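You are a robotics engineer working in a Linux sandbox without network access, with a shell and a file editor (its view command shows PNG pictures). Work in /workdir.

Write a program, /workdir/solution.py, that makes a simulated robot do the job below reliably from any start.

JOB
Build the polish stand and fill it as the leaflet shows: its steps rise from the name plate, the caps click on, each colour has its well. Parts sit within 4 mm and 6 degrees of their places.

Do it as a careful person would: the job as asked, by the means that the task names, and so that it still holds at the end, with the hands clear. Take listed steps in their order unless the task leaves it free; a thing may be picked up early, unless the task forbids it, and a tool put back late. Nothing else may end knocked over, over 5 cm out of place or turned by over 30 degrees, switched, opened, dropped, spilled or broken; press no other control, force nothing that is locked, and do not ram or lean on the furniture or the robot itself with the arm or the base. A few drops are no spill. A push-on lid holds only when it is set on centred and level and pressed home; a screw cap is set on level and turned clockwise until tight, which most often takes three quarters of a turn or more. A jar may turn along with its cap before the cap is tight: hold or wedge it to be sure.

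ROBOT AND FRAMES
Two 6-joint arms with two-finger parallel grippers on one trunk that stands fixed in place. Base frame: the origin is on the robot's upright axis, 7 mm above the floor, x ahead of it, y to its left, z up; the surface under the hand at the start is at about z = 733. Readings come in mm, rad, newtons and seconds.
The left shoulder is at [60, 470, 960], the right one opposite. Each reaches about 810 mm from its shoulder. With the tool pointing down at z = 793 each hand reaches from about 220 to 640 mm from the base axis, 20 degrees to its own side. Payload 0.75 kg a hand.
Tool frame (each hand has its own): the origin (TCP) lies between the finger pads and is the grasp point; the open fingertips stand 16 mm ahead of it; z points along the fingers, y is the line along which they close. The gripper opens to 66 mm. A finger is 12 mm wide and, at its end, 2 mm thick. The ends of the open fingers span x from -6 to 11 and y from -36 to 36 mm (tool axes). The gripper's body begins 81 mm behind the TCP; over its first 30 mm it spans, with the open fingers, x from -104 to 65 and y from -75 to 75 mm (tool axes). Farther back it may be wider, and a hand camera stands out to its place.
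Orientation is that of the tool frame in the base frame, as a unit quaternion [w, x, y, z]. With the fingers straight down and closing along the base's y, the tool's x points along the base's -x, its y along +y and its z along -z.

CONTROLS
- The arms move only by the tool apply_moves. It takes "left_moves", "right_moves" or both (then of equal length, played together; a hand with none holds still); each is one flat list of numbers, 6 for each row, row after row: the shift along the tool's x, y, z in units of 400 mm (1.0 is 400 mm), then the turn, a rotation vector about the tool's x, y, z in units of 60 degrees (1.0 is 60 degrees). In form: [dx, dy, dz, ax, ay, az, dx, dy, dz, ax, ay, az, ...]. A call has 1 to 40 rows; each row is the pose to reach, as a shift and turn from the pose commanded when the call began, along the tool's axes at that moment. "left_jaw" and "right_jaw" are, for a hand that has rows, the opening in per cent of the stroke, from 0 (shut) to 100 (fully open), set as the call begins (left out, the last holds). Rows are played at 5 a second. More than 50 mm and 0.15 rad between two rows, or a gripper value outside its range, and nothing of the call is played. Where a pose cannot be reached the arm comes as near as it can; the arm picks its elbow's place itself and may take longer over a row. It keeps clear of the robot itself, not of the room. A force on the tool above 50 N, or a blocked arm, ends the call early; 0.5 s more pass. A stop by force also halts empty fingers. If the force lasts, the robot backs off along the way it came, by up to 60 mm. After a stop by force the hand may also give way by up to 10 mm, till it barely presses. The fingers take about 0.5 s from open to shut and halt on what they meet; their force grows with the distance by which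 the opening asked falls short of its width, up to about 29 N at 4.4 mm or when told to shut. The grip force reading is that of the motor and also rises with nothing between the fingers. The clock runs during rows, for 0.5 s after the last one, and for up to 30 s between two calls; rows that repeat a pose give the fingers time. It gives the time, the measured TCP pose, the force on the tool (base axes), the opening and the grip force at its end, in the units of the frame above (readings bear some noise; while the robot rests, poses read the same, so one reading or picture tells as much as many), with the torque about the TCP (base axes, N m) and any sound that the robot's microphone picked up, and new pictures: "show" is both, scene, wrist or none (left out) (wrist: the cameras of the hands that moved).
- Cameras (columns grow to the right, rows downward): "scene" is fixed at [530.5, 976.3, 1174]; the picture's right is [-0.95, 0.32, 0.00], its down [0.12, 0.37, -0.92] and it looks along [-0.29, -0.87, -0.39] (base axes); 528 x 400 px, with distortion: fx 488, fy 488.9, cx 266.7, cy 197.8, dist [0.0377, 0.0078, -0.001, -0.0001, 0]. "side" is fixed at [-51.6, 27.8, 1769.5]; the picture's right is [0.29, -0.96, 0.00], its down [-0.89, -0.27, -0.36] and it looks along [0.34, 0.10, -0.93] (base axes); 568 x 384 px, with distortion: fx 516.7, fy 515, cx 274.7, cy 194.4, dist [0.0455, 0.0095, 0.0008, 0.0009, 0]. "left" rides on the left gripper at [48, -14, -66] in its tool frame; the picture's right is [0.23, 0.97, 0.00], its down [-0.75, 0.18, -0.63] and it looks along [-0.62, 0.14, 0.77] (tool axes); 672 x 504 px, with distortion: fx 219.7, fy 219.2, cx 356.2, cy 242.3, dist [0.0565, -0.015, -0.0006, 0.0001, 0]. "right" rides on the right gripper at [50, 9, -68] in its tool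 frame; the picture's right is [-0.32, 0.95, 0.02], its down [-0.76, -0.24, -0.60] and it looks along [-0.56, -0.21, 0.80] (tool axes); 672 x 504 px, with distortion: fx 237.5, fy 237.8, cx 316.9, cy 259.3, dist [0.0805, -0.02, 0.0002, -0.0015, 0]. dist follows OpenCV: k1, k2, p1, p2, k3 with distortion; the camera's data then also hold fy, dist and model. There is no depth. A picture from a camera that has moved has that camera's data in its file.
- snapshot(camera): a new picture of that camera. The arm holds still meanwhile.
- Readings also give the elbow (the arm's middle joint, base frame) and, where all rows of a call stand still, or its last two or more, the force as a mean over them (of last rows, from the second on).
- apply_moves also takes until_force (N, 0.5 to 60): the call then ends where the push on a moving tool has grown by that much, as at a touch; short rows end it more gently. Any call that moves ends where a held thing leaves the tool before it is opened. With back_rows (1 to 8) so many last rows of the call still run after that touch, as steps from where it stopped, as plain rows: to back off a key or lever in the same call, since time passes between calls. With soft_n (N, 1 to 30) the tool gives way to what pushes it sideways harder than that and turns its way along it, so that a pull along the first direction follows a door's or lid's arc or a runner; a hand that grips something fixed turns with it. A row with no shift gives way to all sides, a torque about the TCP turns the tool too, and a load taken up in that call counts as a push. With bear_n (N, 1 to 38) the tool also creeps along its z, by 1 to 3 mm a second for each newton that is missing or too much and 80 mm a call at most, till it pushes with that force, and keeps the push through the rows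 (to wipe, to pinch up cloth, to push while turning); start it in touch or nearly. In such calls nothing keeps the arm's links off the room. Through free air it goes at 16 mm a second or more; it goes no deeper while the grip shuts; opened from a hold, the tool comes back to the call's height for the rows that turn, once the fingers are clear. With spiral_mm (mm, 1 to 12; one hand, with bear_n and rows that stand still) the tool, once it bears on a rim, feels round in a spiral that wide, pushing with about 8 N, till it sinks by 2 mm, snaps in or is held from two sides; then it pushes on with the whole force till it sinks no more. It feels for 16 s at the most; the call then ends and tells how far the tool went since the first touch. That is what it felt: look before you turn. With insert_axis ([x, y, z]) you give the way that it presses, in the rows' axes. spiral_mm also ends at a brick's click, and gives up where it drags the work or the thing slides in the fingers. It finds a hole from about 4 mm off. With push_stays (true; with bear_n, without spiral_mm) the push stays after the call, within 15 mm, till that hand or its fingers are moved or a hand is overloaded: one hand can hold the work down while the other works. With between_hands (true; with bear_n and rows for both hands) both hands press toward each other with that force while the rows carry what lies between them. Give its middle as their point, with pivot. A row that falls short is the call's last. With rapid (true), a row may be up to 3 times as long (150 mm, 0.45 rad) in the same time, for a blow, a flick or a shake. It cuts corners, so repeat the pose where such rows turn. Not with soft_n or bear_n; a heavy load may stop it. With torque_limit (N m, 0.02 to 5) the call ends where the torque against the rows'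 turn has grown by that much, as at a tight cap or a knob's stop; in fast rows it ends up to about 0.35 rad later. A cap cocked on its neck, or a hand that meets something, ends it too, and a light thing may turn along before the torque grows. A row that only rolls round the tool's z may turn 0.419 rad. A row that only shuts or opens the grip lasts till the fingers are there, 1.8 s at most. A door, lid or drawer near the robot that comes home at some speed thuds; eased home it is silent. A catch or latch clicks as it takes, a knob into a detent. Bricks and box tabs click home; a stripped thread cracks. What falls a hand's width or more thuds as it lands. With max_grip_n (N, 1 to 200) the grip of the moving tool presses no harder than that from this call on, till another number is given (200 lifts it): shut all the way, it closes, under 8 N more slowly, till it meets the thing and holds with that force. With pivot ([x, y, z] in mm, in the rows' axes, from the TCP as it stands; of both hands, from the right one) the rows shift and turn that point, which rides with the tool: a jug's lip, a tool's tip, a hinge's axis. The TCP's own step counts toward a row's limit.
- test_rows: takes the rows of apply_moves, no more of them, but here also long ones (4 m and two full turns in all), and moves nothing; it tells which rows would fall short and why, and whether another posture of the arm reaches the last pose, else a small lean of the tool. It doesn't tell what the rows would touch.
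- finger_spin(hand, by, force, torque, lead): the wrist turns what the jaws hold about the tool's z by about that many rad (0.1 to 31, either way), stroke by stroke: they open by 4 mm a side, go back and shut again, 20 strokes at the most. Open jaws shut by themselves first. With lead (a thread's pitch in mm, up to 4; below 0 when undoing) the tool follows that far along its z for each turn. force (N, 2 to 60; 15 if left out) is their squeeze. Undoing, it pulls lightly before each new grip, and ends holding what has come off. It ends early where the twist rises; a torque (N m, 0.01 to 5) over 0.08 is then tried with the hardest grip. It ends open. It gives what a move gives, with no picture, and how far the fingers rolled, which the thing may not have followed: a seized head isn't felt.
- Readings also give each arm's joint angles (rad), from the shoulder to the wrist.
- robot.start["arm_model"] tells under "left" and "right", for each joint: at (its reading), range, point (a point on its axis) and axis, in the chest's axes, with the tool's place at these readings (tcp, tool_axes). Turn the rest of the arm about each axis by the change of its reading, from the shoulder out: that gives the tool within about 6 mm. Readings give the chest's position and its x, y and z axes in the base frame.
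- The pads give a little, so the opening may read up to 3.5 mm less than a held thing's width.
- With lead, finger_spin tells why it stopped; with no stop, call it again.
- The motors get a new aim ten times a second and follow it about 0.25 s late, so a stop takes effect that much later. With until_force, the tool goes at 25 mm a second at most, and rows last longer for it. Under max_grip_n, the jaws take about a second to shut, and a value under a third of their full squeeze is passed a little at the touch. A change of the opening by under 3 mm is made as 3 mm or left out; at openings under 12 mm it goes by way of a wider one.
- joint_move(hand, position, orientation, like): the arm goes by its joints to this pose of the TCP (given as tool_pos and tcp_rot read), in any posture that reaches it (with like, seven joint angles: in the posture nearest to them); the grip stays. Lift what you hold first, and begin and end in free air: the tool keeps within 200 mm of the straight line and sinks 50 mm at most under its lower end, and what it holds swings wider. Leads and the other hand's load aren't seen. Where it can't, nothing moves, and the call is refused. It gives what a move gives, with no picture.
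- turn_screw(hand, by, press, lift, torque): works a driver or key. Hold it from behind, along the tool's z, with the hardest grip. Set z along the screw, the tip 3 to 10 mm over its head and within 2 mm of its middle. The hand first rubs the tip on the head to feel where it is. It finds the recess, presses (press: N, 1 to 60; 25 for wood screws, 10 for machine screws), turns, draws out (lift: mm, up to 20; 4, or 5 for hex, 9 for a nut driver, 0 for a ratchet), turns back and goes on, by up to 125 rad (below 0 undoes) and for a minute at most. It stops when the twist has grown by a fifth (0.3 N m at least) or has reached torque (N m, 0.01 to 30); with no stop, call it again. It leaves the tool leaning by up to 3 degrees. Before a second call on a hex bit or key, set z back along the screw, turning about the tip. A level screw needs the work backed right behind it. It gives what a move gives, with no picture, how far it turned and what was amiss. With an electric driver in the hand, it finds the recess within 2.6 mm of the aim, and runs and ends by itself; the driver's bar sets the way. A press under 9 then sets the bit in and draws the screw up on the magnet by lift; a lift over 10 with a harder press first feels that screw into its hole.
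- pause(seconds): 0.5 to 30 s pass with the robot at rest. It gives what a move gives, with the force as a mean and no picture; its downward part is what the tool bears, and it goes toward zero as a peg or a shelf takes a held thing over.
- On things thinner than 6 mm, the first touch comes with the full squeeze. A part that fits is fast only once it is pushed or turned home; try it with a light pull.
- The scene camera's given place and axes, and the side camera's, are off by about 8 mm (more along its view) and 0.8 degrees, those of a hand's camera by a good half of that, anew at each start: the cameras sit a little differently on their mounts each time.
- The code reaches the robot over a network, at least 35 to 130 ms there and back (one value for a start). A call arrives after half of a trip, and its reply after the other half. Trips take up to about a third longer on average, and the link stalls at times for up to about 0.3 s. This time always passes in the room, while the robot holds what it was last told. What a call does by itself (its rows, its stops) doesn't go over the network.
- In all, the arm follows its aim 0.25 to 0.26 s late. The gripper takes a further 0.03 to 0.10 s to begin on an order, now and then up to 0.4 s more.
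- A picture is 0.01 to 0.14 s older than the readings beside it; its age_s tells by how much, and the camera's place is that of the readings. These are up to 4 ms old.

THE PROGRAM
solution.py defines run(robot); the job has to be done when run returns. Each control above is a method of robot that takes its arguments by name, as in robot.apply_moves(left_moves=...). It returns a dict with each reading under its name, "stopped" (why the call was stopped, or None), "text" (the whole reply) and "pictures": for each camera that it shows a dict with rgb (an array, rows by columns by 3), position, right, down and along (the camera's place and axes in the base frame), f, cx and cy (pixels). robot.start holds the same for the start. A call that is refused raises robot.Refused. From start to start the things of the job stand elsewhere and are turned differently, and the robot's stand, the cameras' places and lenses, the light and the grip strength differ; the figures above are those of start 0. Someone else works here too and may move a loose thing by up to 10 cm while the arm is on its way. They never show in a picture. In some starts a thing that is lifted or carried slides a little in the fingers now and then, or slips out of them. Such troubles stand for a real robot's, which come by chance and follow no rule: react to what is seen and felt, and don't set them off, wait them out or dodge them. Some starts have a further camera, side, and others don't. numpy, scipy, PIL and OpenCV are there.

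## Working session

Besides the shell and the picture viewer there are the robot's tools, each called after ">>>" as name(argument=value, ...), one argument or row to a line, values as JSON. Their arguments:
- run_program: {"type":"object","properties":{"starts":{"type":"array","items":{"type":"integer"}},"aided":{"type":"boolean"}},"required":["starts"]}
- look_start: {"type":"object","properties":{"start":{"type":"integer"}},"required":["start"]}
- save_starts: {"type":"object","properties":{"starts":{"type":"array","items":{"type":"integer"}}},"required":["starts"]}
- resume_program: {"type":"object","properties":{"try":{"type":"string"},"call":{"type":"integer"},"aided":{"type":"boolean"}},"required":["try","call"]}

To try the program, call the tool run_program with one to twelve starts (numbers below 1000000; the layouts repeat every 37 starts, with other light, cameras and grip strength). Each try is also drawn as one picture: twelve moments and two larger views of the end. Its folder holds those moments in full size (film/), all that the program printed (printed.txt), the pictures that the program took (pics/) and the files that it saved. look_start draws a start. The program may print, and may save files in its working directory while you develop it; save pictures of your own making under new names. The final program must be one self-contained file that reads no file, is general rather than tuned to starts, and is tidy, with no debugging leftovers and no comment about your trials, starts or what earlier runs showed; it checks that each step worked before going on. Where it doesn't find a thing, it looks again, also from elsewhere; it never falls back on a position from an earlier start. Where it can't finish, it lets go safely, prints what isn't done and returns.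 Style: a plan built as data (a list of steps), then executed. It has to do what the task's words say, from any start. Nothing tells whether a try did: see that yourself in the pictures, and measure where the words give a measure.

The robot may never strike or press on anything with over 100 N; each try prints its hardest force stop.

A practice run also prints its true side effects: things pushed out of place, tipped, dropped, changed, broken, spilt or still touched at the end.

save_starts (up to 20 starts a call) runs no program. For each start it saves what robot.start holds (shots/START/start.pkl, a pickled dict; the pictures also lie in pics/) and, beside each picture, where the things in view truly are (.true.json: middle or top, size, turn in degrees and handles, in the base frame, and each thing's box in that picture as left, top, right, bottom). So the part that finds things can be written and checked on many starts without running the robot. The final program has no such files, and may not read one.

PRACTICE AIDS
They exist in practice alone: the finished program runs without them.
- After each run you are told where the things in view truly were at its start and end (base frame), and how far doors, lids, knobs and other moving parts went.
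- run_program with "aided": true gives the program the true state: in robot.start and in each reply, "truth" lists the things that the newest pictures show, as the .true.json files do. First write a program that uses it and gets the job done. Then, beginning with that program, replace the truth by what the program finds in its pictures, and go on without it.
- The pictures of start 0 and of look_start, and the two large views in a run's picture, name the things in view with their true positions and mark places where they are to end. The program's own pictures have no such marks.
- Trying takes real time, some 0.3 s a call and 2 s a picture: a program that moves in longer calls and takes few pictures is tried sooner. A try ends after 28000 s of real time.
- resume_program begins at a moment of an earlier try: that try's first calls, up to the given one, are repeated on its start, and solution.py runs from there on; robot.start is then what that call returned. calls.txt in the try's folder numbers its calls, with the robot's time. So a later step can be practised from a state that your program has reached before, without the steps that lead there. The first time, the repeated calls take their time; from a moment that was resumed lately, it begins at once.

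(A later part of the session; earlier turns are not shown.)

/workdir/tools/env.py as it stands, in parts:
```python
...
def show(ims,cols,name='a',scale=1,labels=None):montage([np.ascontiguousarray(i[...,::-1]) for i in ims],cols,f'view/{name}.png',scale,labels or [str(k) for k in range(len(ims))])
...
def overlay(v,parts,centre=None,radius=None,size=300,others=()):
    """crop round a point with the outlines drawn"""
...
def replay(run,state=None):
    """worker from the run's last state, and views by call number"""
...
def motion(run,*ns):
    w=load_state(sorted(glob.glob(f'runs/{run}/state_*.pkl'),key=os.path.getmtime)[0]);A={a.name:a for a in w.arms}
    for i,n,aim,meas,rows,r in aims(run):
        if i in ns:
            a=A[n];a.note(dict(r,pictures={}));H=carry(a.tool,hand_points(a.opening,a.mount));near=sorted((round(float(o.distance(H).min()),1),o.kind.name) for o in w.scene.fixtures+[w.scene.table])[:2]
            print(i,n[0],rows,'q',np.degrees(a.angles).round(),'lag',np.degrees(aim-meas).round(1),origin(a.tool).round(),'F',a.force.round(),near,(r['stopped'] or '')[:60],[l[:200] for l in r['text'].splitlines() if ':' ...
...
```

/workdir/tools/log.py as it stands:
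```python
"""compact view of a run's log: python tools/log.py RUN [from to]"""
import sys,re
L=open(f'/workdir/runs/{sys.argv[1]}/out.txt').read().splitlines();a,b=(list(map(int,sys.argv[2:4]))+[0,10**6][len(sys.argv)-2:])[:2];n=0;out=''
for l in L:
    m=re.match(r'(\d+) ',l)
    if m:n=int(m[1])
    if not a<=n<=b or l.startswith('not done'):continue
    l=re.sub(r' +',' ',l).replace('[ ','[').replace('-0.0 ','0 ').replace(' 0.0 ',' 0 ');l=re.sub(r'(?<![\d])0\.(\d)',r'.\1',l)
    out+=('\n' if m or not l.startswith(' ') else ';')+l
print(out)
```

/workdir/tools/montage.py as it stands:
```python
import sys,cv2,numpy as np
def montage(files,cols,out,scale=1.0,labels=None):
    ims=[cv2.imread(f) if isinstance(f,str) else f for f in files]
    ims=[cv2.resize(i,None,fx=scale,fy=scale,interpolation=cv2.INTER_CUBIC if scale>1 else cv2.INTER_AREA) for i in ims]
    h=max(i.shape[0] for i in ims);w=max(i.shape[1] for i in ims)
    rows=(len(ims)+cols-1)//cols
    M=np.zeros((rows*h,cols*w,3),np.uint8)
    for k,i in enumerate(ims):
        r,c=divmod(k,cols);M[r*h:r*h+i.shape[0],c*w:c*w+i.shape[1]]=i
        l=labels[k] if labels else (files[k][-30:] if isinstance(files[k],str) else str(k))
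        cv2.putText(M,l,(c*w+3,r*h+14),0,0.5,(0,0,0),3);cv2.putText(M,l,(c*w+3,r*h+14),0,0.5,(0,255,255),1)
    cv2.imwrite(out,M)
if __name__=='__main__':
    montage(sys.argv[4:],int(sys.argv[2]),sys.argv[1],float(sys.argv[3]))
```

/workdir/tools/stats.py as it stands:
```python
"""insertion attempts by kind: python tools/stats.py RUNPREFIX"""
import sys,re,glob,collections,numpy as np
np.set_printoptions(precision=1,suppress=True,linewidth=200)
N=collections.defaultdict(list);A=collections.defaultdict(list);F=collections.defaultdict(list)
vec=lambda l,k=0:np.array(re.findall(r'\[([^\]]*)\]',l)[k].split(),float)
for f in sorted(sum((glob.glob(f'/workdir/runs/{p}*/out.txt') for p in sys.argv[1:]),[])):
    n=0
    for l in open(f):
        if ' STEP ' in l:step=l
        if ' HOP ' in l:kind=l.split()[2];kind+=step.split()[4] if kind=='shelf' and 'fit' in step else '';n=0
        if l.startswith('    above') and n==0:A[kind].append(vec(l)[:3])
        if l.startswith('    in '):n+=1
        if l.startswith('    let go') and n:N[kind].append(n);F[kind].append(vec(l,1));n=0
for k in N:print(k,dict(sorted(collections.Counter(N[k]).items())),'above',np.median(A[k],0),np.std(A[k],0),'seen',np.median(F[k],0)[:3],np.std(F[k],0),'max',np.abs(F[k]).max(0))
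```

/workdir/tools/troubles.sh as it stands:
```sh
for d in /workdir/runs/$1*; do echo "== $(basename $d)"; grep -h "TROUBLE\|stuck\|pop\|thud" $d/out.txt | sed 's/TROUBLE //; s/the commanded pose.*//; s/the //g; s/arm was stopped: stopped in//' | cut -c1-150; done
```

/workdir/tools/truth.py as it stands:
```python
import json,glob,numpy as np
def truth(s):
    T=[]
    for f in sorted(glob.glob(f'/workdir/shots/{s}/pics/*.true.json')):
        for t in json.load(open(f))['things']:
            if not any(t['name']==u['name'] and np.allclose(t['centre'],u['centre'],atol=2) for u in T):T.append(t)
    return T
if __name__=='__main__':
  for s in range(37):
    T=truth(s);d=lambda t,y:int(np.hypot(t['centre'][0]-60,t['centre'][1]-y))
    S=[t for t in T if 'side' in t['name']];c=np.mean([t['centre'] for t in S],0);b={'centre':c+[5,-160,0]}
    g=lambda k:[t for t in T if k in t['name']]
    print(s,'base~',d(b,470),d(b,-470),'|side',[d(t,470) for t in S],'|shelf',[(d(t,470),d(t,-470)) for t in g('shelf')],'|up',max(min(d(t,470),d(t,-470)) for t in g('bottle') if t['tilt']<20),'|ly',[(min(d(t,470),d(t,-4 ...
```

>>> run_program(
  starts=[2,9,17,18,20,21,22,23,24,25,29,31],
  aided=true,
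)

```text
start 2: the program ran to its end; ended at 1150 s after 495 calls; force stops 0; side effects: none; picture: runs/021_start2/film.png
truly, at the start (base frame, mm): stepped side middle [506.0, 138.0, 805.0], turned 85.0 degrees; stepped side middle [502.0, 91.0, 805.0], turned 85.0 degrees; bamboo shelf middle [417.0, 265.0, 756.0], turned 172.0 degrees; gel polish bottle middle [582.0, -157.0, 783.0], turned 144.0 degrees; gel polish bottle middle [393.0, -184.0, 783.0], turned -95.0 degrees; gel polish bottle middle [404.0, -324.0, 783.0], turned -50.0 degrees; bamboo shelf middle [371.0, -51.0, 756.0], turned 83.0 degrees; gel polish bottle middle [298.0, -424.0, 752.0], turned -3.0 degrees; gel polish bottle middle [517.0, -263.0, 783.0], turned -116.0 degrees; gel polish bottle middle [409.0, -236.0, 783.0], turned -86.0 degrees; bamboo shelf middle [333.0, -253.0, 756.0], turned -94.0 degrees; gel polish bottle middle [506.0, -186.0, 783.0], turned -159.0 degrees; gel polish bottle middle [570.0, -198.0, 783.0], turned -4.0 degrees; gel polish bottle middle [443.0, -401.0, 774.0], turned -28.0 degrees; peg cap middle [393.0, 208.0, 755.0], turned -174.0 degrees; peg cap middle [589.0, -35.0, 755.0], turned -30.0 degrees
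truly, at the end (base frame, mm): stepped side middle [491.0, 25.0, 808.0], turned -95.0 degrees; stepped side middle [476.0, -131.0, 808.0], turned -95.0 degrees; bamboo shelf middle [528.0, -57.0, 848.0], turned -95.0 degrees; gel polish bottle middle [442.0, -6.0, 821.0], turned 65.0 degrees; gel polish bottle middle [438.0, -49.0, 821.0], turned -21.0 degrees; gel polish bottle middle [434.0, -93.0, 821.0], turned 177.0 degrees; bamboo shelf middle [438.0, -49.0, 789.0], turned 85.0 degrees; gel polish bottle middle [486.0, -11.0, 850.0], turned -12.0 degrees; gel polish bottle middle [482.0, -54.0, 850.0], turned 151.0 degrees; gel polish bottle middle [478.0, -97.0, 850.0], turned -19.0 degrees; bamboo shelf middle [483.0, -53.0, 819.0], turned 85.0 degrees; gel polish bottle middle [532.0, -15.0, 879.0], turned 148.0 degrees; gel polish bottle middle [527.0, -58.0, 879.0], turned -67.0 degrees; gel polish bottle middle [524.0, -101.0, 879.0], turned -124.0 degrees; peg cap middle [446.0, 29.0, 803.0], turned 4.0 degrees; peg cap middle [431.0, -127.0, 803.0], turned 58.0 degrees
1 troubles; ALL DONE cpu 51 mem 226

start 9: the program ran to its end; ended at 979 s after 411 calls; force stops 0; side effects: none; picture: runs/021_start9/film.png
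truly, at the start (base frame, mm): stepped side middle [464.0, 231.0, 795.0], turned 92.0 degrees; stepped side middle [466.0, 185.0, 795.0], turned 92.0 degrees; bamboo shelf middle [342.0, 245.0, 747.0], turned 85.0 degrees; gel polish bottle middle [390.0, -186.0, 774.0], turned 140.0 degrees; gel polish bottle middle [371.0, -301.0, 765.0], turned -154.0 degrees; gel polish bottle middle [533.0, -136.0, 774.0], turned -31.0 degrees; bamboo shelf middle [338.0, 26.0, 747.0], turned 95.0 degrees; gel polish bottle middle [448.0, -86.0, 774.0], turned 134.0 degrees; gel polish bottle middle [458.0, -167.0, 774.0], turned 149.0 degrees; gel polish bottle middle [553.0, -72.0, 774.0], turned 149.0 degrees; bamboo shelf middle [318.0, -171.0, 747.0], turned -99.0 degrees; gel polish bottle middle [552.0, -238.0, 774.0], turned 91.0 degrees; gel polish bottle middle [483.0, -369.0, 744.0], turned 17.0 degrees; gel polish bottle middle [407.0, -133.0, 774.0], turned 165.0 degrees; peg cap middle [564.0, 175.0, 747.0], turned 169.0 degrees; peg cap middle [446.0, 314.0, 747.0], turned 110.0 degrees
truly, at the end (base frame, mm): stepped side middle [471.0, -34.0, 798.0], turned -88.0 degrees; stepped side middle [465.0, 120.0, 798.0], turned -88.0 degrees; bamboo shelf middle [423.0, 41.0, 780.0], turned -88.0 degrees; gel polish bottle middle [422.0, 83.0, 811.0], turned 89.0 degrees; gel polish bottle middle [423.0, 41.0, 811.0], turned -9.0 degrees; gel polish bottle middle [424.0, -3.0, 811.0], turned -28.0 degrees; bamboo shelf middle [468.0, 43.0, 809.0], turned 92.0 degrees; gel polish bottle middle [466.0, 85.0, 840.0], turned 63.0 degrees; gel polish bottle middle [468.0, 43.0, 840.0], turned 74.0 degrees; gel polish bottle middle [469.0, 1.0, 840.0], turned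 165.0 degrees; bamboo shelf middle [512.0, 44.0, 838.0], turned -88.0 degrees; gel polish bottle middle [510.0, 87.0, 869.0], turned 75.0 degrees; gel polish bottle middle [511.0, 44.0, 869.0], turned -171.0 degrees; gel polish bottle middle [513.0, 2.0, 869.0], turned -133.0 degrees; peg cap middle [509.0, 122.0, 851.0], turned -102.0 degrees; peg cap middle [427.0, -36.0, 794.0], turned 40.0 degrees
1 troubles; ALL DONE cpu 45 mem 226

start 17: the program ran to its end; ended at 1288 s after 538 calls; force stops 0; side effects: none; picture: runs/021_start17/film.png
truly, at the start (base frame, mm): stepped side middle [468.0, 328.0, 800.0], turned 89.0 degrees; stepped side middle [469.0, 262.0, 800.0], turned 86.0 degrees; bamboo shelf middle [351.0, 359.0, 753.0], turned 77.0 degrees; gel polish bottle middle [551.0, 135.0, 779.0], turned 162.0 degrees; gel polish bottle middle [604.0, -203.0, 750.0], turned -97.0 degrees; gel polish bottle middle [574.0, 69.0, 770.0], turned -82.0 degrees; bamboo shelf middle [336.0, 120.0, 753.0], turned 89.0 degrees; gel polish bottle middle [381.0, -15.0, 779.0], turned -163.0 degrees; gel polish bottle middle [487.0, -34.0, 779.0], turned -152.0 degrees; gel polish bottle middle [414.0, -66.0, 779.0], turned 140.0 degrees; bamboo shelf middle [318.0, -95.0, 753.0], turned 85.0 degrees; gel polish bottle middle [450.0, -176.0, 779.0], turned -170.0 degrees; gel polish bottle middle [587.0, -44.0, 750.0], turned -110.0 degrees; gel polish bottle middle [436.0, -235.0, 770.0], turned -107.0 degrees; peg cap middle [611.0, 406.0, 743.0], turned 61.0 degrees; peg cap middle [447.0, 378.0, 752.0], turned 107.0 degrees
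truly, at the end (base frame, mm): stepped side middle [462.0, 206.0, 803.0], turned -94.0 degrees; stepped side middle [451.0, 54.0, 803.0], turned -94.0 degrees; bamboo shelf middle [457.0, 131.0, 814.0], turned -94.0 degrees; gel polish bottle middle [416.0, 175.0, 815.0], turned 144.0 degrees; gel polish bottle middle [412.0, 134.0, 815.0], turned -8.0 degrees; gel polish bottle middle [409.0, 92.0, 815.0], turned 65.0 degrees; bamboo shelf middle [412.0, 134.0, 785.0], turned -94.0 degrees; gel polish bottle middle [461.0, 172.0, 844.0], turned -140.0 degrees; gel polish bottle middle [458.0, 131.0, 844.0], turned -134.0 degrees; gel polish bottle middle [455.0, 89.0, 844.0], turned -174.0 degrees; bamboo shelf middle [500.0, 127.0, 842.0], turned 86.0 degrees; gel polish bottle middle [503.0, 169.0, 873.0], turned 17.0 degrees; gel polish bottle middle [500.0, 127.0, 873.0], turned -54.0 degrees; gel polish bottle middle [498.0, 85.0, 873.0], turned -30.0 degrees; peg cap middle [506.0, 203.0, 855.0], turned -57.0 degrees; peg cap middle [418.0, 209.0, 798.0], turned -165.0 degrees
2 troubles; ALL DONE cpu 86 mem 225

start 18: the program ran to its end; ended at 1048 s after 439 calls; force stops 0; side effects: none; picture: runs/021_start18/film.png
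truly, at the start (base frame, mm): stepped side middle [504.0, 200.0, 797.0], turned 85.0 degrees; stepped side middle [501.0, 154.0, 797.0], turned 85.0 degrees; bamboo shelf middle [333.0, 244.0, 745.0], turned -94.0 degrees; gel polish bottle middle [506.0, -201.0, 776.0], turned 163.0 degrees; gel polish bottle middle [419.0, -321.0, 766.0], turned 21.0 degrees; gel polish bottle middle [466.0, -218.0, 776.0], turned -141.0 degrees; bamboo shelf middle [364.0, 29.0, 749.0], turned 87.0 degrees; gel polish bottle middle [517.0, -151.0, 776.0], turned -98.0 degrees; gel polish bottle middle [424.0, -173.0, 776.0], turned 116.0 degrees; gel polish bottle middle [424.0, -115.0, 776.0], turned -136.0 degrees; bamboo shelf middle [350.0, -173.0, 749.0], turned 77.0 degrees; gel polish bottle middle [469.0, -329.0, 766.0], turned -155.0 degrees; gel polish bottle middle [625.0, -332.0, 746.0], turned -101.0 degrees; gel polish bottle middle [491.0, -116.0, 776.0], turned 126.0 degrees; peg cap middle [488.0, 246.0, 749.0], turned -88.0 degrees; peg cap middle [587.0, 307.0, 749.0], turned -74.0 degrees
truly, at the end (base frame, mm): stepped side middle [494.0, 93.0, 800.0], turned -95.0 degrees; stepped side middle [482.0, -60.0, 800.0], turned -95.0 degrees; bamboo shelf middle [487.0, 16.0, 810.0], turned 85.0 degrees; gel polish bottle middle [446.0, 61.0, 812.0], turned 113.0 degrees; gel polish bottle middle [443.0, 20.0, 812.0], turned -102.0 degrees; gel polish bottle middle [440.0, -22.0, 812.0], turned 138.0 degrees; bamboo shelf middle [443.0, 19.0, 782.0], turned 85.0 degrees; gel polish bottle middle [491.0, 57.0, 841.0], turned -35.0 degrees; gel polish bottle middle [488.0, 16.0, 841.0], turned -178.0 degrees; gel polish bottle middle [485.0, -26.0, 841.0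], turned -68.0 degrees; bamboo shelf middle [531.0, 13.0, 839.0], turned 85.0 degrees; gel polish bottle middle [534.0, 56.0, 870.0], turned 157.0 degrees; gel polish bottle middle [532.0, 14.0, 870.0], turned -60.0 degrees; gel polish bottle middle [528.0, -29.0, 870.0], turned 157.0 degrees; peg cap middle [482.0, -60.0, 824.0], turned -29.0 degrees; peg cap middle [526.0, -64.0, 852.0], turned -154.0 degrees
0 troubles; ALL DONE cpu 46 mem 226

start 20: the program ran to its end; ended at 1011 s after 421 calls; force stops 0; side effects: none; picture: runs/021_start20/film.png
truly, at the start (base frame, mm): stepped side middle [430.0, 269.0, 801.0], turned 91.0 degrees; stepped side middle [423.0, 208.0, 800.0], turned 89.0 degrees; bamboo shelf middle [323.0, 457.0, 751.0], turned -120.0 degrees; gel polish bottle middle [389.0, -117.0, 781.0], turned 58.0 degrees; gel polish bottle middle [377.0, -245.0, 771.0], turned -81.0 degrees; gel polish bottle middle [445.0, -48.0, 781.0], turned -125.0 degrees; bamboo shelf middle [309.0, 108.0, 755.0], turned -80.0 degrees; gel polish bottle middle [418.0, -177.0, 781.0], turned 39.0 degrees; gel polish bottle middle [387.0, -43.0, 781.0], turned -175.0 degrees; gel polish bottle middle [438.0, -101.0, 781.0], turned 141.0 degrees; bamboo shelf middle [322.0, -122.0, 755.0], turned 95.0 degrees; gel polish bottle middle [553.0, -10.0, 771.0], turned 91.0 degrees; gel polish bottle middle [510.0, -245.0, 771.0], turned 93.0 degrees; gel polish bottle middle [516.0, -85.0, 781.0], turned 93.0 degrees; peg cap middle [435.0, 445.0, 745.0], turned 101.0 degrees; peg cap middle [336.0, 323.0, 754.0], turned -100.0 degrees
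truly, at the end (base frame, mm): stepped side middle [432.0, 165.0, 804.0], turned -89.0 degrees; stepped side middle [434.0, 17.0, 804.0], turned -89.0 degrees; bamboo shelf middle [432.0, 91.0, 814.0], turned -89.0 degrees; gel polish bottle middle [390.0, 131.0, 816.0], turned 106.0 degrees; gel polish bottle middle [391.0, 91.0, 816.0], turned -125.0 degrees; gel polish bottle middle [390.0, 49.0, 816.0], turned -172.0 degrees; bamboo shelf middle [390.0, 90.0, 786.0], turned 91.0 degrees; gel polish bottle middle [431.0, 131.0, 844.0], turned -35.0 degrees; gel polish bottle middle [432.0, 91.0, 844.0], turned -110.0 degrees; gel polish bottle middle [433.0, 50.0, 844.0], turned 98.0 degrees; bamboo shelf middle [475.0, 92.0, 842.0], turned 91.0 degrees; gel polish bottle middle [474.0, 133.0, 872.0], turned 75.0 degrees; gel polish bottle middle [475.0, 93.0, 872.0], turned 68.0 degrees; gel polish bottle middle [476.0, 51.0, 872.0], turned 108.0 degrees; peg cap middle [389.0, 165.0, 799.0], turned -166.0 degrees; peg cap middle [477.0, 18.0, 855.0], turned 111.0 degrees
1 troubles; ALL DONE cpu 45 mem 226

start 21: the program ran to its end; ended at 1401 s after 568 calls; force stops 0; side effects: none; picture: runs/021_start21/film.png
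truly, at the start (base frame, mm): stepped side middle [457.0, 92.0, 800.0], turned 87.0 degrees; stepped side middle [455.0, 47.0, 800.0], turned 87.0 degrees; bamboo shelf middle [331.0, 114.0, 753.0], turned 85.0 degrees; gel polish bottle middle [531.0, -334.0, 780.0], turned 117.0 degrees; gel polish bottle middle [386.0, -268.0, 780.0], turned -48.0 degrees; gel polish bottle middle [492.0, -294.0, 780.0], turned -51.0 degrees; bamboo shelf middle [317.0, -82.0, 753.0], turned 87.0 degrees; gel polish bottle middle [528.0, -197.0, 780.0], turned -138.0 degrees; gel polish bottle middle [611.0, -379.0, 751.0], turned -95.0 degrees; gel polish bottle middle [434.0, -284.0, 780.0], turned 62.0 degrees; bamboo shelf middle [306.0, -290.0, 753.0], turned -96.0 degrees; gel polish bottle middle [591.0, -42.0, 751.0], turned 63.0 degrees; gel polish bottle middle [425.0, -355.0, 780.0], turned 64.0 degrees; gel polish bottle middle [356.0, -383.0, 780.0], turned -132.0 degrees; peg cap middle [488.0, 119.0, 753.0], turned -164.0 degrees; peg cap middle [449.0, 284.0, 744.0], turned 67.0 degrees
truly, at the end (base frame, mm): stepped side middle [450.0, -13.0, 803.0], turned -93.0 degrees; stepped side middle [441.0, -163.0, 803.0], turned -93.0 degrees; bamboo shelf middle [488.0, -91.0, 842.0], turned 87.0 degrees; gel polish bottle middle [404.0, -44.0, 816.0], turned 168.0 degrees; gel polish bottle middle [401.0, -85.0, 816.0], turned -22.0 degrees; gel polish bottle middle [400.0, -126.0, 816.0], turned -5.0 degrees; bamboo shelf middle [401.0, -86.0, 785.0], turned -93.0 degrees; gel polish bottle middle [447.0, -47.0, 844.0], turned 116.0 degrees; gel polish bottle middle [445.0, -88.0, 844.0], turned 61.0 degrees; gel polish bottle middle [442.0, -130.0, 844.0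], turned -106.0 degrees; bamboo shelf middle [445.0, -88.0, 814.0], turned 87.0 degrees; gel polish bottle middle [490.0, -49.0, 872.0], turned 62.0 degrees; gel polish bottle middle [487.0, -91.0, 872.0], turned 85.0 degrees; gel polish bottle middle [486.0, -132.0, 872.0], turned 178.0 degrees; peg cap middle [493.0, -15.0, 855.0], turned -109.0 degrees; peg cap middle [406.0, -10.0, 798.0], turned -56.0 degrees
4 troubles; ALL DONE cpu 99 mem 227

start 22: the program ran to its end; ended at 919 s after 345 calls; force stops 0; side effects: none; picture: runs/021_start22/film.png
truly, at the start (base frame, mm): stepped side middle [512.0, 188.0, 811.0], turned 83.0 degrees; stepped side middle [506.0, 141.0, 811.0], turned 83.0 degrees; bamboo shelf middle [384.0, 233.0, 762.0], turned -92.0 degrees; gel polish bottle middle [624.0, -211.0, 760.0], turned -96.0 degrees; gel polish bottle middle [425.0, -398.0, 760.0], turned 169.0 degrees; gel polish bottle middle [412.0, -269.0, 790.0], turned -68.0 degrees; bamboo shelf middle [364.0, -7.0, 762.0], turned 75.0 degrees; gel polish bottle middle [487.0, -364.0, 780.0], turned 149.0 degrees; gel polish bottle middle [473.0, -180.0, 790.0], turned -101.0 degrees; gel polish bottle middle [494.0, -241.0, 790.0], turned 62.0 degrees; bamboo shelf middle [336.0, -214.0, 762.0], turned 77.0 degrees; gel polish bottle middle [421.0, -132.0, 790.0], turned -20.0 degrees; gel polish bottle middle [526.0, -153.0, 790.0], turned -89.0 degrees; gel polish bottle middle [641.0, -111.0, 760.0], turned -100.0 degrees; peg cap middle [517.0, 312.0, 762.0], turned -5.0 degrees; peg cap middle [524.0, 393.0, 752.0], turned -16.0 degrees
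truly, at the end (base frame, mm): stepped side middle [478.0, -72.0, 814.0], turned -97.0 degrees; stepped side middle [498.0, 83.0, 814.0], turned -97.0 degrees; bamboo shelf middle [489.0, 7.0, 840.0], turned 83.0 degrees; gel polish bottle middle [376.0, -290.0, 790.0], turned -104.0 degrees; gel polish bottle middle [424.0, -212.0, 790.0], turned -93.0 degrees; gel polish bottle middle [412.0, -269.0, 790.0], turned -68.0 degrees; bamboo shelf middle [444.0, 10.0, 796.0], turned 83.0 degrees; gel polish bottle middle [487.0, -364.0, 780.0], turned 149.0 degrees; gel polish bottle middle [473.0, -180.0, 790.0], turned -101.0 degrees; gel polish bottle middle [494.0, -241.0, 790.0], turned 62.0 degrees; bamboo shelf middle [533.0, 2.0, 854.0], turned 83.0 degrees; gel polish bottle middle [421.0, -132.0, 790.0], turned -20.0 degrees; gel polish bottle middle [526.0, -153.0, 790.0], turned -89.0 degrees; gel polish bottle middle [411.0, -170.0, 790.0], turned 171.0 degrees; peg cap middle [449.0, -63.0, 809.0], turned -102.0 degrees; peg cap middle [594.0, 377.0, 752.0], turned -15.0 degrees
8 troubles; not done: fit the middle shelf cpu 67 mem 269

start 23: the program ran to its end; ended at 1240 s after 447 calls; force stops 0; side effects: none; picture: runs/021_start23/film.png
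truly, at the start (base frame, mm): stepped side middle [460.0, 352.0, 806.0], turned 88.0 degrees; stepped side middle [458.0, 305.0, 806.0], turned 88.0 degrees; bamboo shelf middle [328.0, 511.0, 756.0], turned 85.0 degrees; gel polish bottle middle [469.0, -52.0, 784.0], turned 100.0 degrees; gel polish bottle middle [387.0, -265.0, 753.0], turned 171.0 degrees; gel polish bottle middle [595.0, 178.0, 758.0], turned 97.0 degrees; bamboo shelf middle [316.0, 168.0, 757.0], turned 88.0 degrees; gel polish bottle middle [556.0, 144.0, 784.0], turned 48.0 degrees; gel polish bottle middle [422.0, -234.0, 754.0], turned -162.0 degrees; gel polish bottle middle [474.0, 17.0, 784.0], turned 149.0 degrees; bamboo shelf middle [311.0, -37.0, 757.0], turned 84.0 degrees; gel polish bottle middle [517.0, -18.0, 784.0], turned 89.0 degrees; gel polish bottle middle [374.0, -8.0, 784.0], turned 56.0 degrees; gel polish bottle middle [461.0, -251.0, 754.0], turned 176.0 degrees; peg cap middle [564.0, 345.0, 756.0], turned 42.0 degrees; peg cap middle [407.0, 477.0, 756.0], turned -144.0 degrees
truly, at the end (base frame, mm): stepped side middle [455.0, 241.0, 809.0], turned -91.0 degrees; stepped side middle [451.0, 81.0, 809.0], turned -92.0 degrees; bamboo shelf middle [350.0, 512.0, 770.0], turned 64.0 degrees; gel polish bottle middle [470.0, -53.0, 784.0], turned 100.0 degrees; gel polish bottle middle [464.0, -128.0, 784.0], turned -115.0 degrees; gel polish bottle middle [527.0, 448.0, 784.0], turned 110.0 degrees; bamboo shelf middle [408.0, 163.0, 790.0], turned 89.0 degrees; gel polish bottle middle [402.0, 412.0, 784.0], turned -1.0 degrees; gel polish bottle middle [402.0, -83.0, 784.0], turned 75.0 degrees; gel polish bottle middle [475.0, 16.0, 784.0], turned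 149.0 degrees; bamboo shelf middle [454.0, 159.0, 831.0], turned 88.0 degrees; gel polish bottle middle [517.0, -19.0, 784.0], turned 89.0 degrees; gel polish bottle middle [375.0, -8.0, 784.0], turned 56.0 degrees; gel polish bottle middle [379.0, -144.0, 784.0], turned -72.0 degrees; peg cap middle [564.0, 344.0, 756.0], turned 42.0 degrees; peg cap middle [408.0, 476.0, 756.0], turned -144.0 degrees
11 troubles; not done: fit the middle shelf cpu 99 mem 227

start 24: the program ran to its end; ended at 1089 s after 473 calls; force stops 0; side effects: none; picture: runs/021_start24/film.png
truly, at the start (base frame, mm): stepped side middle [461.0, 142.0, 815.0], turned 90.0 degrees; stepped side middle [461.0, 95.0, 815.0], turned 90.0 degrees; bamboo shelf middle [326.0, 178.0, 766.0], turned 84.0 degrees; gel polish bottle middle [508.0, -360.0, 793.0], turned 9.0 degrees; gel polish bottle middle [418.0, -323.0, 793.0], turned -21.0 degrees; gel polish bottle middle [600.0, 111.0, 776.0], turned 85.0 degrees; bamboo shelf middle [332.0, -43.0, 766.0], turned 95.0 degrees; gel polish bottle middle [410.0, -275.0, 793.0], turned 0.0 degrees; gel polish bottle middle [396.0, -185.0, 793.0], turned -27.0 degrees; gel polish bottle middle [490.0, -235.0, 793.0], turned 114.0 degrees; bamboo shelf middle [336.0, -275.0, 766.0], turned 93.0 degrees; gel polish bottle middle [442.0, -182.0, 793.0], turned -34.0 degrees; gel polish bottle middle [557.0, -267.0, 793.0], turned 75.0 degrees; gel polish bottle middle [420.0, -416.0, 784.0], turned 146.0 degrees; peg cap middle [580.0, -22.0, 755.0], turned -14.0 degrees; peg cap middle [532.0, 341.0, 755.0], turned -3.0 degrees
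truly, at the end (base frame, mm): stepped side middle [460.0, -129.0, 818.0], turned -91.0 degrees; stepped side middle [461.0, 30.0, 818.0], turned -91.0 degrees; bamboo shelf middle [505.0, -50.0, 859.0], turned -90.0 degrees; gel polish bottle middle [415.0, -6.0, 831.0], turned -112.0 degrees; gel polish bottle middle [415.0, -50.0, 831.0], turned 156.0 degrees; gel polish bottle middle [415.0, -94.0, 831.0], turned -93.0 degrees; bamboo shelf middle [460.0, -50.0, 829.0], turned 90.0 degrees; gel polish bottle middle [460.0, -6.0, 861.0], turned -32.0 degrees; gel polish bottle middle [460.0, -50.0, 861.0], turned 152.0 degrees; gel polish bottle middle [460.0, -93.0, 861.0], turned -107.0 degrees; bamboo shelf middle [415.0, -50.0, 799.0], turned -90.0 degrees; gel polish bottle middle [506.0, -6.0, 891.0], turned -139.0 degrees; gel polish bottle middle [505.0, -50.0, 891.0], turned 1.0 degrees; gel polish bottle middle [505.0, -94.0, 891.0], turned 150.0 degrees; peg cap middle [414.0, -129.0, 813.0], turned 105.0 degrees; peg cap middle [507.0, 29.0, 873.0], turned -109.0 degrees
0 troubles; ALL DONE cpu 49 mem 227

start 25: the program ran to its end; ended at 1107 s after 460 calls; force stops 0; side effects: none; picture: runs/021_start25/film.png
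truly, at the start (base frame, mm): stepped side middle [418.0, 312.0, 810.0], turned 92.0 degrees; stepped side middle [420.0, 266.0, 810.0], turned 92.0 degrees; bamboo shelf middle [269.0, 453.0, 762.0], turned -85.0 degrees; gel polish bottle middle [470.0, -75.0, 789.0], turned -136.0 degrees; gel polish bottle middle [440.0, -181.0, 789.0], turned -28.0 degrees; gel polish bottle middle [527.0, 48.0, 789.0], turned 37.0 degrees; bamboo shelf middle [298.0, 133.0, 762.0], turned 99.0 degrees; gel polish bottle middle [428.0, -50.0, 789.0], turned -67.0 degrees; gel polish bottle middle [601.0, -29.0, 760.0], turned 90.0 degrees; gel polish bottle middle [474.0, -13.0, 789.0], turned 71.0 degrees; bamboo shelf middle [312.0, -104.0, 762.0], turned 92.0 degrees; gel polish bottle middle [389.0, -243.0, 780.0], turned -69.0 degrees; gel polish bottle middle [454.0, -235.0, 780.0], turned -61.0 degrees; gel polish bottle middle [396.0, -118.0, 789.0], turned -60.0 degrees; peg cap middle [456.0, 505.0, 752.0], turned -23.0 degrees; peg cap middle [540.0, 181.0, 752.0], turned 175.0 degrees
truly, at the end (base frame, mm): stepped side middle [421.0, 206.0, 813.0], turned -89.0 degrees; stepped side middle [424.0, 51.0, 813.0], turned -89.0 degrees; bamboo shelf middle [422.0, 129.0, 824.0], turned -89.0 degrees; gel polish bottle middle [377.0, 170.0, 826.0], turned -14.0 degrees; gel polish bottle middle [377.0, 129.0, 826.0], turned -74.0 degrees; gel polish bottle middle [378.0, 86.0, 826.0], turned -162.0 degrees; bamboo shelf middle [377.0, 128.0, 795.0], turned -89.0 degrees; gel polish bottle middle [420.0, 171.0, 855.0], turned 22.0 degrees; gel polish bottle middle [422.0, 129.0, 855.0], turned 145.0 degrees; gel polish bottle middle [423.0, 86.0, 855.0],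 turned 69.0 degrees; bamboo shelf middle [466.0, 129.0, 853.0], turned 91.0 degrees; gel polish bottle middle [465.0, 171.0, 884.0], turned -134.0 degrees; gel polish bottle middle [467.0, 129.0, 884.0], turned -86.0 degrees; gel polish bottle middle [468.0, 86.0, 884.0], turned 44.0 degrees; peg cap middle [465.0, 207.0, 866.0], turned -18.0 degrees; peg cap middle [468.0, 52.0, 866.0], turned 124.0 degrees
0 troubles; ALL DONE cpu 52 mem 226

start 29: the program ran to its end; ended at 1148 s after 482 calls; force stops 0; side effects: none; picture: runs/021_start29/film.png
truly, at the start (base frame, mm): stepped side middle [468.0, 258.0, 814.0], turned 88.0 degrees; stepped side middle [466.0, 211.0, 814.0], turned 88.0 degrees; bamboo shelf middle [311.0, 350.0, 765.0], turned -26.0 degrees; gel polish bottle middle [480.0, -104.0, 792.0], turned 120.0 degrees; gel polish bottle middle [443.0, -284.0, 782.0], turned 87.0 degrees; gel polish bottle middle [532.0, -185.0, 792.0], turned -172.0 degrees; bamboo shelf middle [335.0, 75.0, 765.0], turned 86.0 degrees; gel polish bottle middle [515.0, -335.0, 761.0], turned 3.0 degrees; gel polish bottle middle [399.0, -171.0, 792.0], turned -71.0 degrees; gel polish bottle middle [598.0, -82.0, 761.0], turned -87.0 degrees; bamboo shelf middle [312.0, -136.0, 765.0], turned 89.0 degrees; gel polish bottle middle [601.0, -26.0, 761.0], turned 88.0 degrees; gel polish bottle middle [396.0, -75.0, 792.0], turned -6.0 degrees; gel polish bottle middle [373.0, -317.0, 762.0], turned 176.0 degrees; peg cap middle [498.0, 425.0, 754.0], turned 92.0 degrees; peg cap middle [542.0, 390.0, 764.0], turned 69.0 degrees
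truly, at the end (base frame, mm): stepped side middle [459.0, 152.0, 817.0], turned -92.0 degrees; stepped side middle [454.0, -6.0, 817.0], turned -92.0 degrees; bamboo shelf middle [457.0, 74.0, 828.0], turned 88.0 degrees; gel polish bottle middle [413.0, 119.0, 830.0], turned 92.0 degrees; gel polish bottle middle [412.0, 75.0, 830.0], turned 170.0 degrees; gel polish bottle middle [409.0, 32.0, 830.0], turned -130.0 degrees; bamboo shelf middle [411.0, 75.0, 798.0], turned 88.0 degrees; gel polish bottle middle [459.0, 117.0, 859.0], turned 161.0 degrees; gel polish bottle middle [458.0, 74.0, 859.0], turned 4.0 degrees; gel polish bottle middle [456.0, 30.0, 859.0], turned 52.0 degrees; bamboo shelf middle [502.0, 71.0, 857.0], turned 88.0 degrees; gel polish bottle middle [504.0, 116.0, 889.0], turned 54.0 degrees; gel polish bottle middle [501.0, 72.0, 889.0], turned 72.0 degrees; gel polish bottle middle [501.0, 28.0, 889.0], turned 158.0 degrees; peg cap middle [504.0, 150.0, 871.0], turned -87.0 degrees; peg cap middle [414.0, 153.0, 812.0], turned 148.0 degrees
0 troubles; ALL DONE cpu 68 mem 226

start 31: the program ran to its end; ended at 1242 s after 538 calls; force stops 0; side effects: none; picture: runs/021_start31/film.png
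truly, at the start (base frame, mm): stepped side middle [514.0, 132.0, 812.0], turned 91.0 degrees; stepped side middle [514.0, 87.0, 812.0], turned 91.0 degrees; bamboo shelf middle [393.0, 187.0, 765.0], turned -9.0 degrees; gel polish bottle middle [585.0, -273.0, 792.0], turned -152.0 degrees; gel polish bottle middle [559.0, -415.0, 782.0], turned -85.0 degrees; gel polish bottle middle [582.0, -350.0, 792.0], turned 120.0 degrees; bamboo shelf middle [379.0, -52.0, 765.0], turned -104.0 degrees; gel polish bottle middle [603.0, -113.0, 792.0], turned 45.0 degrees; gel polish bottle middle [660.0, -86.0, 762.0], turned 68.0 degrees; gel polish bottle middle [656.0, -171.0, 762.0], turned -78.0 degrees; bamboo shelf middle [396.0, -251.0, 765.0], turned 98.0 degrees; gel polish bottle middle [447.0, -183.0, 792.0], turned -148.0 degrees; gel polish bottle middle [440.0, -408.0, 782.0], turned -79.0 degrees; gel polish bottle middle [564.0, -221.0, 792.0], turned -127.0 degrees; peg cap middle [424.0, 134.0, 765.0], turned -5.0 degrees; peg cap middle [600.0, 331.0, 755.0], turned -31.0 degrees
truly, at the end (base frame, mm): stepped side middle [514.0, -127.0, 815.0], turned -90.0 degrees; stepped side middle [513.0, 25.0, 815.0], turned -90.0 degrees; bamboo shelf middle [557.0, -51.0, 854.0], turned -90.0 degrees; gel polish bottle middle [470.0, -9.0, 828.0], turned -168.0 degrees; gel polish bottle middle [470.0, -51.0, 828.0], turned -153.0 degrees; gel polish bottle middle [470.0, -93.0, 828.0], turned 144.0 degrees; bamboo shelf middle [513.0, -51.0, 826.0], turned -90.0 degrees; gel polish bottle middle [513.0, -9.0, 856.0], turned -137.0 degrees; gel polish bottle middle [514.0, -50.0, 856.0], turned -52.0 degrees; gel polish bottle middle [514.0, -93.0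, 856.0], turned -127.0 degrees; bamboo shelf middle [469.0, -52.0, 797.0], turned 90.0 degrees; gel polish bottle middle [557.0, -9.0, 885.0], turned 137.0 degrees; gel polish bottle middle [558.0, -50.0, 885.0], turned -166.0 degrees; gel polish bottle middle [558.0, -93.0, 885.0], turned 169.0 degrees; peg cap middle [469.0, 25.0, 810.0], turned 110.0 degrees; peg cap middle [558.0, -126.0, 867.0], turned -137.0 degrees
1 troubles; ALL DONE cpu 54 mem 226
```

```bash
cd /workdir; sh tools/troubles.sh 021; python tools/stats.py 021 | cut -c1-150
```

```text
== 021_start17
164 fit left side: side does not sit right
350 put on left cap of top shelf: fingers did not get round cap
== 021_start18
== 021_start2
181 fit top shelf: shelf is not where it was
== 021_start20
255 put on left cap of top shelf: cap is not where it was
== 021_start21
62 lay parts out: right arm stopped in row 6 (right hand): held thing left tool; 
117 lay parts out: fingers did not get round bottle
128 lay parts out: fingers did not get round bottle
139 lay parts out: fingers did not get round bottle
== 021_start22
240 fit top shelf: right arm stopped in row 6 (right hand): held thing left tool; 
266 put on right cap of bottom shelf: cap is not where it was
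283 put on right cap of bottom shelf: cap does not sit right
294 fit middle shelf: fingers did not get round shelf
305 fit middle shelf: fingers did not get round shelf
316 fit middle shelf: fingers did not get round shelf
327 fit middle shelf: fingers did not get round shelf
338 fit middle shelf: fingers did not get round shelf
== 021_start23
77 lay parts out: right arm stopped in row 4 (right hand): held thing left tool; 
91 lay parts out: right arm stopped in row 4 (right hand): held thing left tool; 
104 lay parts out: right arm stopped in row 6 (right hand): held thing left tool; 
141 lay parts out: fingers did not get round bottle
196 fit left side: fingers did not get round side
243 fit middle shelf: fingers did not get round shelf
252 fit middle shelf: fingers did not get round shelf
261 fit middle shelf: fingers did not get round shelf
270 fit middle shelf: fingers did not get round shelf
339 fit middle shelf: shelf does not go in
405 fit middle shelf: shelf does not sit right
== 021_start24
== 021_start25
== 021_start29
== 021_start31
246 put on left cap of bottom shelf: cap is not where it was
== 021_start9
110 fit bottom shelf: shelf does not sit right
side {1: 20, 2: 5} above [-0.9  0.  13.6] [1.3 1.3 1. ] seen [-0.5  0.2 -0.5] [1.6 1.1 1.3 0.4 1.3 0.5] max [4.9 2.9 5.5 1.3 7.  1.1]
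shelfbottom {1: 12} above [-1.1 -0.2 22. ] [0.9 1.  0.8] seen [-0.6 -1.1 -0.9] [0.9 1.4 0.3 0.2 0.3 0.2] max [3.1 2.8 1.4 0.4 0.7 0.5]
shelfmiddle {1: 12, 5: 1} above [-1.6  0.6 22.5] [0.5 1.2 0.9] seen [-0.6  0.1  0.2] [1.  1.5 3.  2.  0.3 0.6] max [ 2.8  3.9 11.2  7.4  0.7  2.3]
shelftop {1: 11} above [-1.1  0.1 21.9] [0.7 0.8 1.2] seen [-0.3  0.1  0.7] [0.6 0.5 0.5 0.2 0.3 0.2] max [1.2 1.1 1.6 0.3 0.5 0.3]
cap {1: 60, 2: 1} above [0.  0.4 9.2] [1.3 0.9 1.4] seen [0.  0.2 1.7] [2.1 0.8 1.1 1.  1.3 0.3] max [15.3  4.7  4.2  3.4  4.4  1.1]
bottle {1: 89, 2: 1} above [-0.3 -0.4 10.1] [0.9 1.  1.5] seen [0.  0.1 0.2] [1.  0.9 0.7 0.8 1.  0.8] max [2.9 2.7 2.  2.6 2.8 2.2]
```

```bash
cd /workdir && python tools/log.py 021_start22 215 296 | cut -c1-900
```

```text
221 STEP fit the top shelf cpu 47
221 HOP shelf [334.0 -213.0 759.7] yaw -12.7 tilt .4 s 1.019 sup .82 n 1183 4.3 r g[0 21 10] w13 t0>1 [345 -163 753] | r g[0 25 6] w42 t30>30 [528 1 844]; refit shelf [-.4 -.1 .7 -.1 .3 -.1] .82 155; refit shelf [-.3 .1 0 .1 .2 -.1] .85 159; closed 12.2 [1.3 .6 .4 .2 -.3 .3]; load [-.4 .3 -.2 .1 .2 .2] .81 139; let go [-.6 -.2 .6 .1 -.3 -.2] seen [-1.2 -.6 .7 -.1 0 -.3] .81 322
234 HOP shelf [343.4 -163.9 760.6] yaw -6.8 tilt .6 s 1.019 sup .82 n 1183 1.7 r g[0 25 6] w42 t30>30 [528 1 844]; refit shelf [-.6 -.1 -.2 .2 -.1 -.0] .90 195; refit shelf [.2 -.1 -.1 0 -.1 .0] .85 216; closed 42.1 [1.5 3.3 -.1 .5 -.5 .1]; [] 21.12548396806886
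240 TROUBLE fit the top shelf: the right arm stopped in row 6 (right hand): the held thing left the tool; the commanded pose is now the measured one
240 STEP find the parts cpu 48; stand [-.6 -1.0 1.6 .1 .1 .1] .72 727; refit shelf [-.3 .2 -.1 .1 0 -.0] .82 190; refit bottle [-.2 .1 .5 -.7 .4 -.9] .70 67; refit bottle [1.6 -.1 .4 .2 .1 -.5] .74 54
249 STOCK 5 [0, 0, 0, 0]
249 STEP fit the top shelf cpu 49
249 HOP shelf [344.2 -163.5 760.3] yaw -7.1 tilt .4 s 1.019 sup .71 n 774 1.7 r g[0 0 6] w42 t30>30 [528 0 845]; refit shelf [-.4 -.3 .3 .1 .2 .3] .93 196; refit shelf [-.3 -.4 -.1 0 .3 .0] .89 213; closed 42.1 [-2.9 1.9 -.7 0 .0 .5]; load [1.1 0 .3 -.1 .1 .5] .82 231; stand [.9 -.3 -.1 0 .1 -.1] .71 88; load [.4 .2 .2 -.1 .1 .1] .83 230; stand [-.4 -.1 -.3 0 0 -.2] .71 112; above [-1.0 -.8 20.8 -.3 .4 .4]; in 9.5 [-.5 -2.1 3.6 -.6 .5 .1] [-12.6 -9.8 .3]; let go [-.3 -.5 .5 -.4 .2 .2] seen [-.2 -1.1 .3 0 .2 .3] .82 431; stand [.1 -.3 -.3 -.1 0 .1] .71 192
264 STEP put on the right cap of the bottom shelf cpu 50
264 HOP cap [519.0 395.9 752.4] yaw .8 tilt .3 s 1.019 sup .88 n 121 1.4 l g[0 0 6] w15 t30>29 [429 -67 800]; refit cap [-1.4 -.7 0 .0 0 -.0] .05 21
266 TROUBLE put on the right cap of the bottom shelf: the cap is not where it was
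266 STEP find the parts cpu 51; stand [-1.5 -1.0 -1.0 0 0 .1] .81 285; refit cap [1.0 .6 0 0 0 .0] .06 68
270 STOCK 4 [0, 0, 0, 0]
270 STEP put on the right cap of the bottom shelf cpu 51
270 HOP cap [512.1 316.0 761.5] yaw 2.7 tilt .2 s 1.019 sup .85 n 110 1.4 l g[0 0 6] w15 t30>29 [428 -68 799]; refit cap [.3 -.3 -.2 -.2 0 .0] .67 21; refit cap [.3 -.5 -.3 -.1 .1 -.9] .67 25; closed 14.4 [2.4 1.6 -.8 .3 .2 .3]; load [.3 .1 .2 0 -.2 -.0] .77 14; stand [.6 2.2 0 .2 .1 -.1] .85 320; refit shelf [.3 -1.2 -.3 0 0 .1] .73 32; load [-.2 0 -.2 0 -.1 -.0] .62 14; stand [.5 -.7 0 -.4 -.4 -.1] .81 291; refit shelf [.1 -.4 -.1 0 0 .1] .79 43; above [6.1 1.5 10.4 0 -.1 .6]; in 2.2 [11.5 3.4 4.8 -.4 -.3 .9] [2.3 -1.1 4.6]; let go [11.5 3.4 4.8 -.4 -.3 .9] seen [15.3 4.7 4.2 3.4 .7 .4] .64 53; stand [2.3 2.1 1.2 .2 .3 .9] .37 295
283 TROUBLE put on the right cap of the bottom shelf: the cap does not sit right
283 STEP find the parts cpu 53; stand [.9 .1 .6 -.1 0 -.0] .48 1625; refit shelf [3.6 -2.1 .3 .7 0 -.8] .16 507; refit bottle [.2 0 -.2 .4 -.1 1.2] .76 51; refit cap [2.9 1.4 -1.7 -.1 0 -.7] .76 57
289 STOCK 4 [0, 0, 0, 0]
289 STEP fit the middle shelf cpu 55
289 HOP shelf [487.3 9.5 838.7] yaw -6.7 tilt 10.4 s 1.019 sup .78 n 508 2.5 l g[0 21 10] w13 t18>15 [487 8 817]; refit shelf [-.6 -.1 -1.7 .1 0 .0] .85 124; refit shelf [-.5 0 -.7 0 .0 .0] .83 124
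294 TROUBLE fit the middle shelf: the fingers did not get round the shelf
294 STEP find the parts cpu 56; stand [.2 -.2 -.3 -.2 -.1 -.1] .63 1231; refit bottle [-.6 .4 -.1 .1 .1 .3] .69 52; refit bottle [-.5 -.1 .1 -.3 .3 .8] .70 82; refit bottle [.5 -.1 0 -.1 .2 -.4] .83 58
```

```bash
cd /workdir && ./py - <<'E'
from env import *
motion('021_start22',*range(276,284))
w,V,C=replay('021_start22','runs/021_start22/state_289.pkl')
for i in (264,277,278,282,283):
    print(i,[(t['centre'],t['tilt']) for t in C[i][2].get('truth',[]) if 'shelf' in t['name']])
ks=[k for k in V if 276<=k<=286]
show([overlay(V[k],[],False,size=450)[56:-56] for k in ks[:6]],3,labels=list(map(str,ks)))
E
```

```text
276 l 6 q [-32.  40.  87.  34.  59.  64.] lag [-0.2 -2.6  0.7  0.2 -0.3 -0.3] [513. 308. 800.] F [ 4. -3. -7.] [(39.8, 'table'), (64.4, 'rack')]  ["left joints allow a turn about the tool's z of: [1.92, -4.189]"]
277 l 20 q [-59.  50.  58.  14.  44. 147.] lag [-0.5 -1.1  0.7  0.2 -0.5 -0.7] [426. -62. 845.] F [ 2. -4.  4.] [(62.1, 'base'), (86.6, 'table')]  ["left joints allow a turn about the tool's z of: [0.349, -5.585]"]
278 l 5 q [-58.  51.  59.  14.  42. 147.] lag [-0.6 -1.   1.1  0.7 -0.9 -0.7] [428. -60. 830.] F [ 2. -3.  4.] [(47.1, 'base'), (71.5, 'table')]  ["left joints allow a turn about the tool's z of: [0.524, -5.585]"]
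279 l 5 q [-58.  51.  60.  16.  40. 145.] lag [-0.6 -2.8  1.   0.1 -0.8 -0.1] [429. -60. 825.] F [ 12. -19.  -5.] [(42.5, 'base'), (67.0, 'table')]  ["left joints allow a turn about the tool's z of: [0.524, -5.585]"]
280 l 28 q [-58.  51.  60.  16.  39. 145.] lag [-1.1 -0.7  1.1  0.2  0.  -0.4] [434. -58. 819.] F [ 2. -1.  5.] [(36.9, 'base'), (61.4, 'table')]  ["left joints allow a turn about the tool's z of: [0.524, -5.585]"]
281 l 1 q [-58.  51.  60.  16.  39. 146.] lag [-0.3 -1.3  0.1  0.3 -0.5 -0.8] [437. -57. 822.] F [-8. 14.  0.] [(40.1, 'base'), (64.6, 'table')]  ["left joints allow a turn about the tool's z of: [0.524, -5.585]"]
282 l 2 q [-58.  51.  60.  16.  39. 146.] lag [-0.1 -1.3  0.1  0.5 -0.4 -0.7] [436. -58. 822.] F [-7.  8.  3.] [(40.0, 'base'), (64.5, 'table')]  ["left joints allow a turn about the tool's z of: [0.524, -5.585]"]
283 l 5 q [-58.  50.  58.  14.  43. 148.] lag [-0.2 -3.3 -0.1  0.4 -0.3 -0.4] [437. -57. 842.] F [ 0. -1. -9.] [(60.0, 'base'), (84.5, 'table')]  ["left joints allow a turn about the tool's z of: [0.349, -5.585]"]
264 [([486.0, 4.0, 825.0], 0), ([442.0, 9.0, 795.0], 0), ([530.0, -3.0, 854.0], 0)]
277 [([486.0, 4.0, 825.0], 0), ([442.0, 9.0, 795.0], 0), ([530.0, -3.0, 854.0], 0)]
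278 [([486.0, 4.0, 825.0], 0), ([442.0, 9.0, 795.0], 0), ([530.0, -3.0, 854.0], 0)]
282 [([488.0, 3.0, 825.0], 0), ([444.0, 9.0, 795.0], 0), ([532.0, -3.0, 854.0], 0)]
283 [([489.0, 5.0, 835.0], 7), ([444.0, 10.0, 797.0], 1), ([533.0, 0.0, 854.0], 0)]
```

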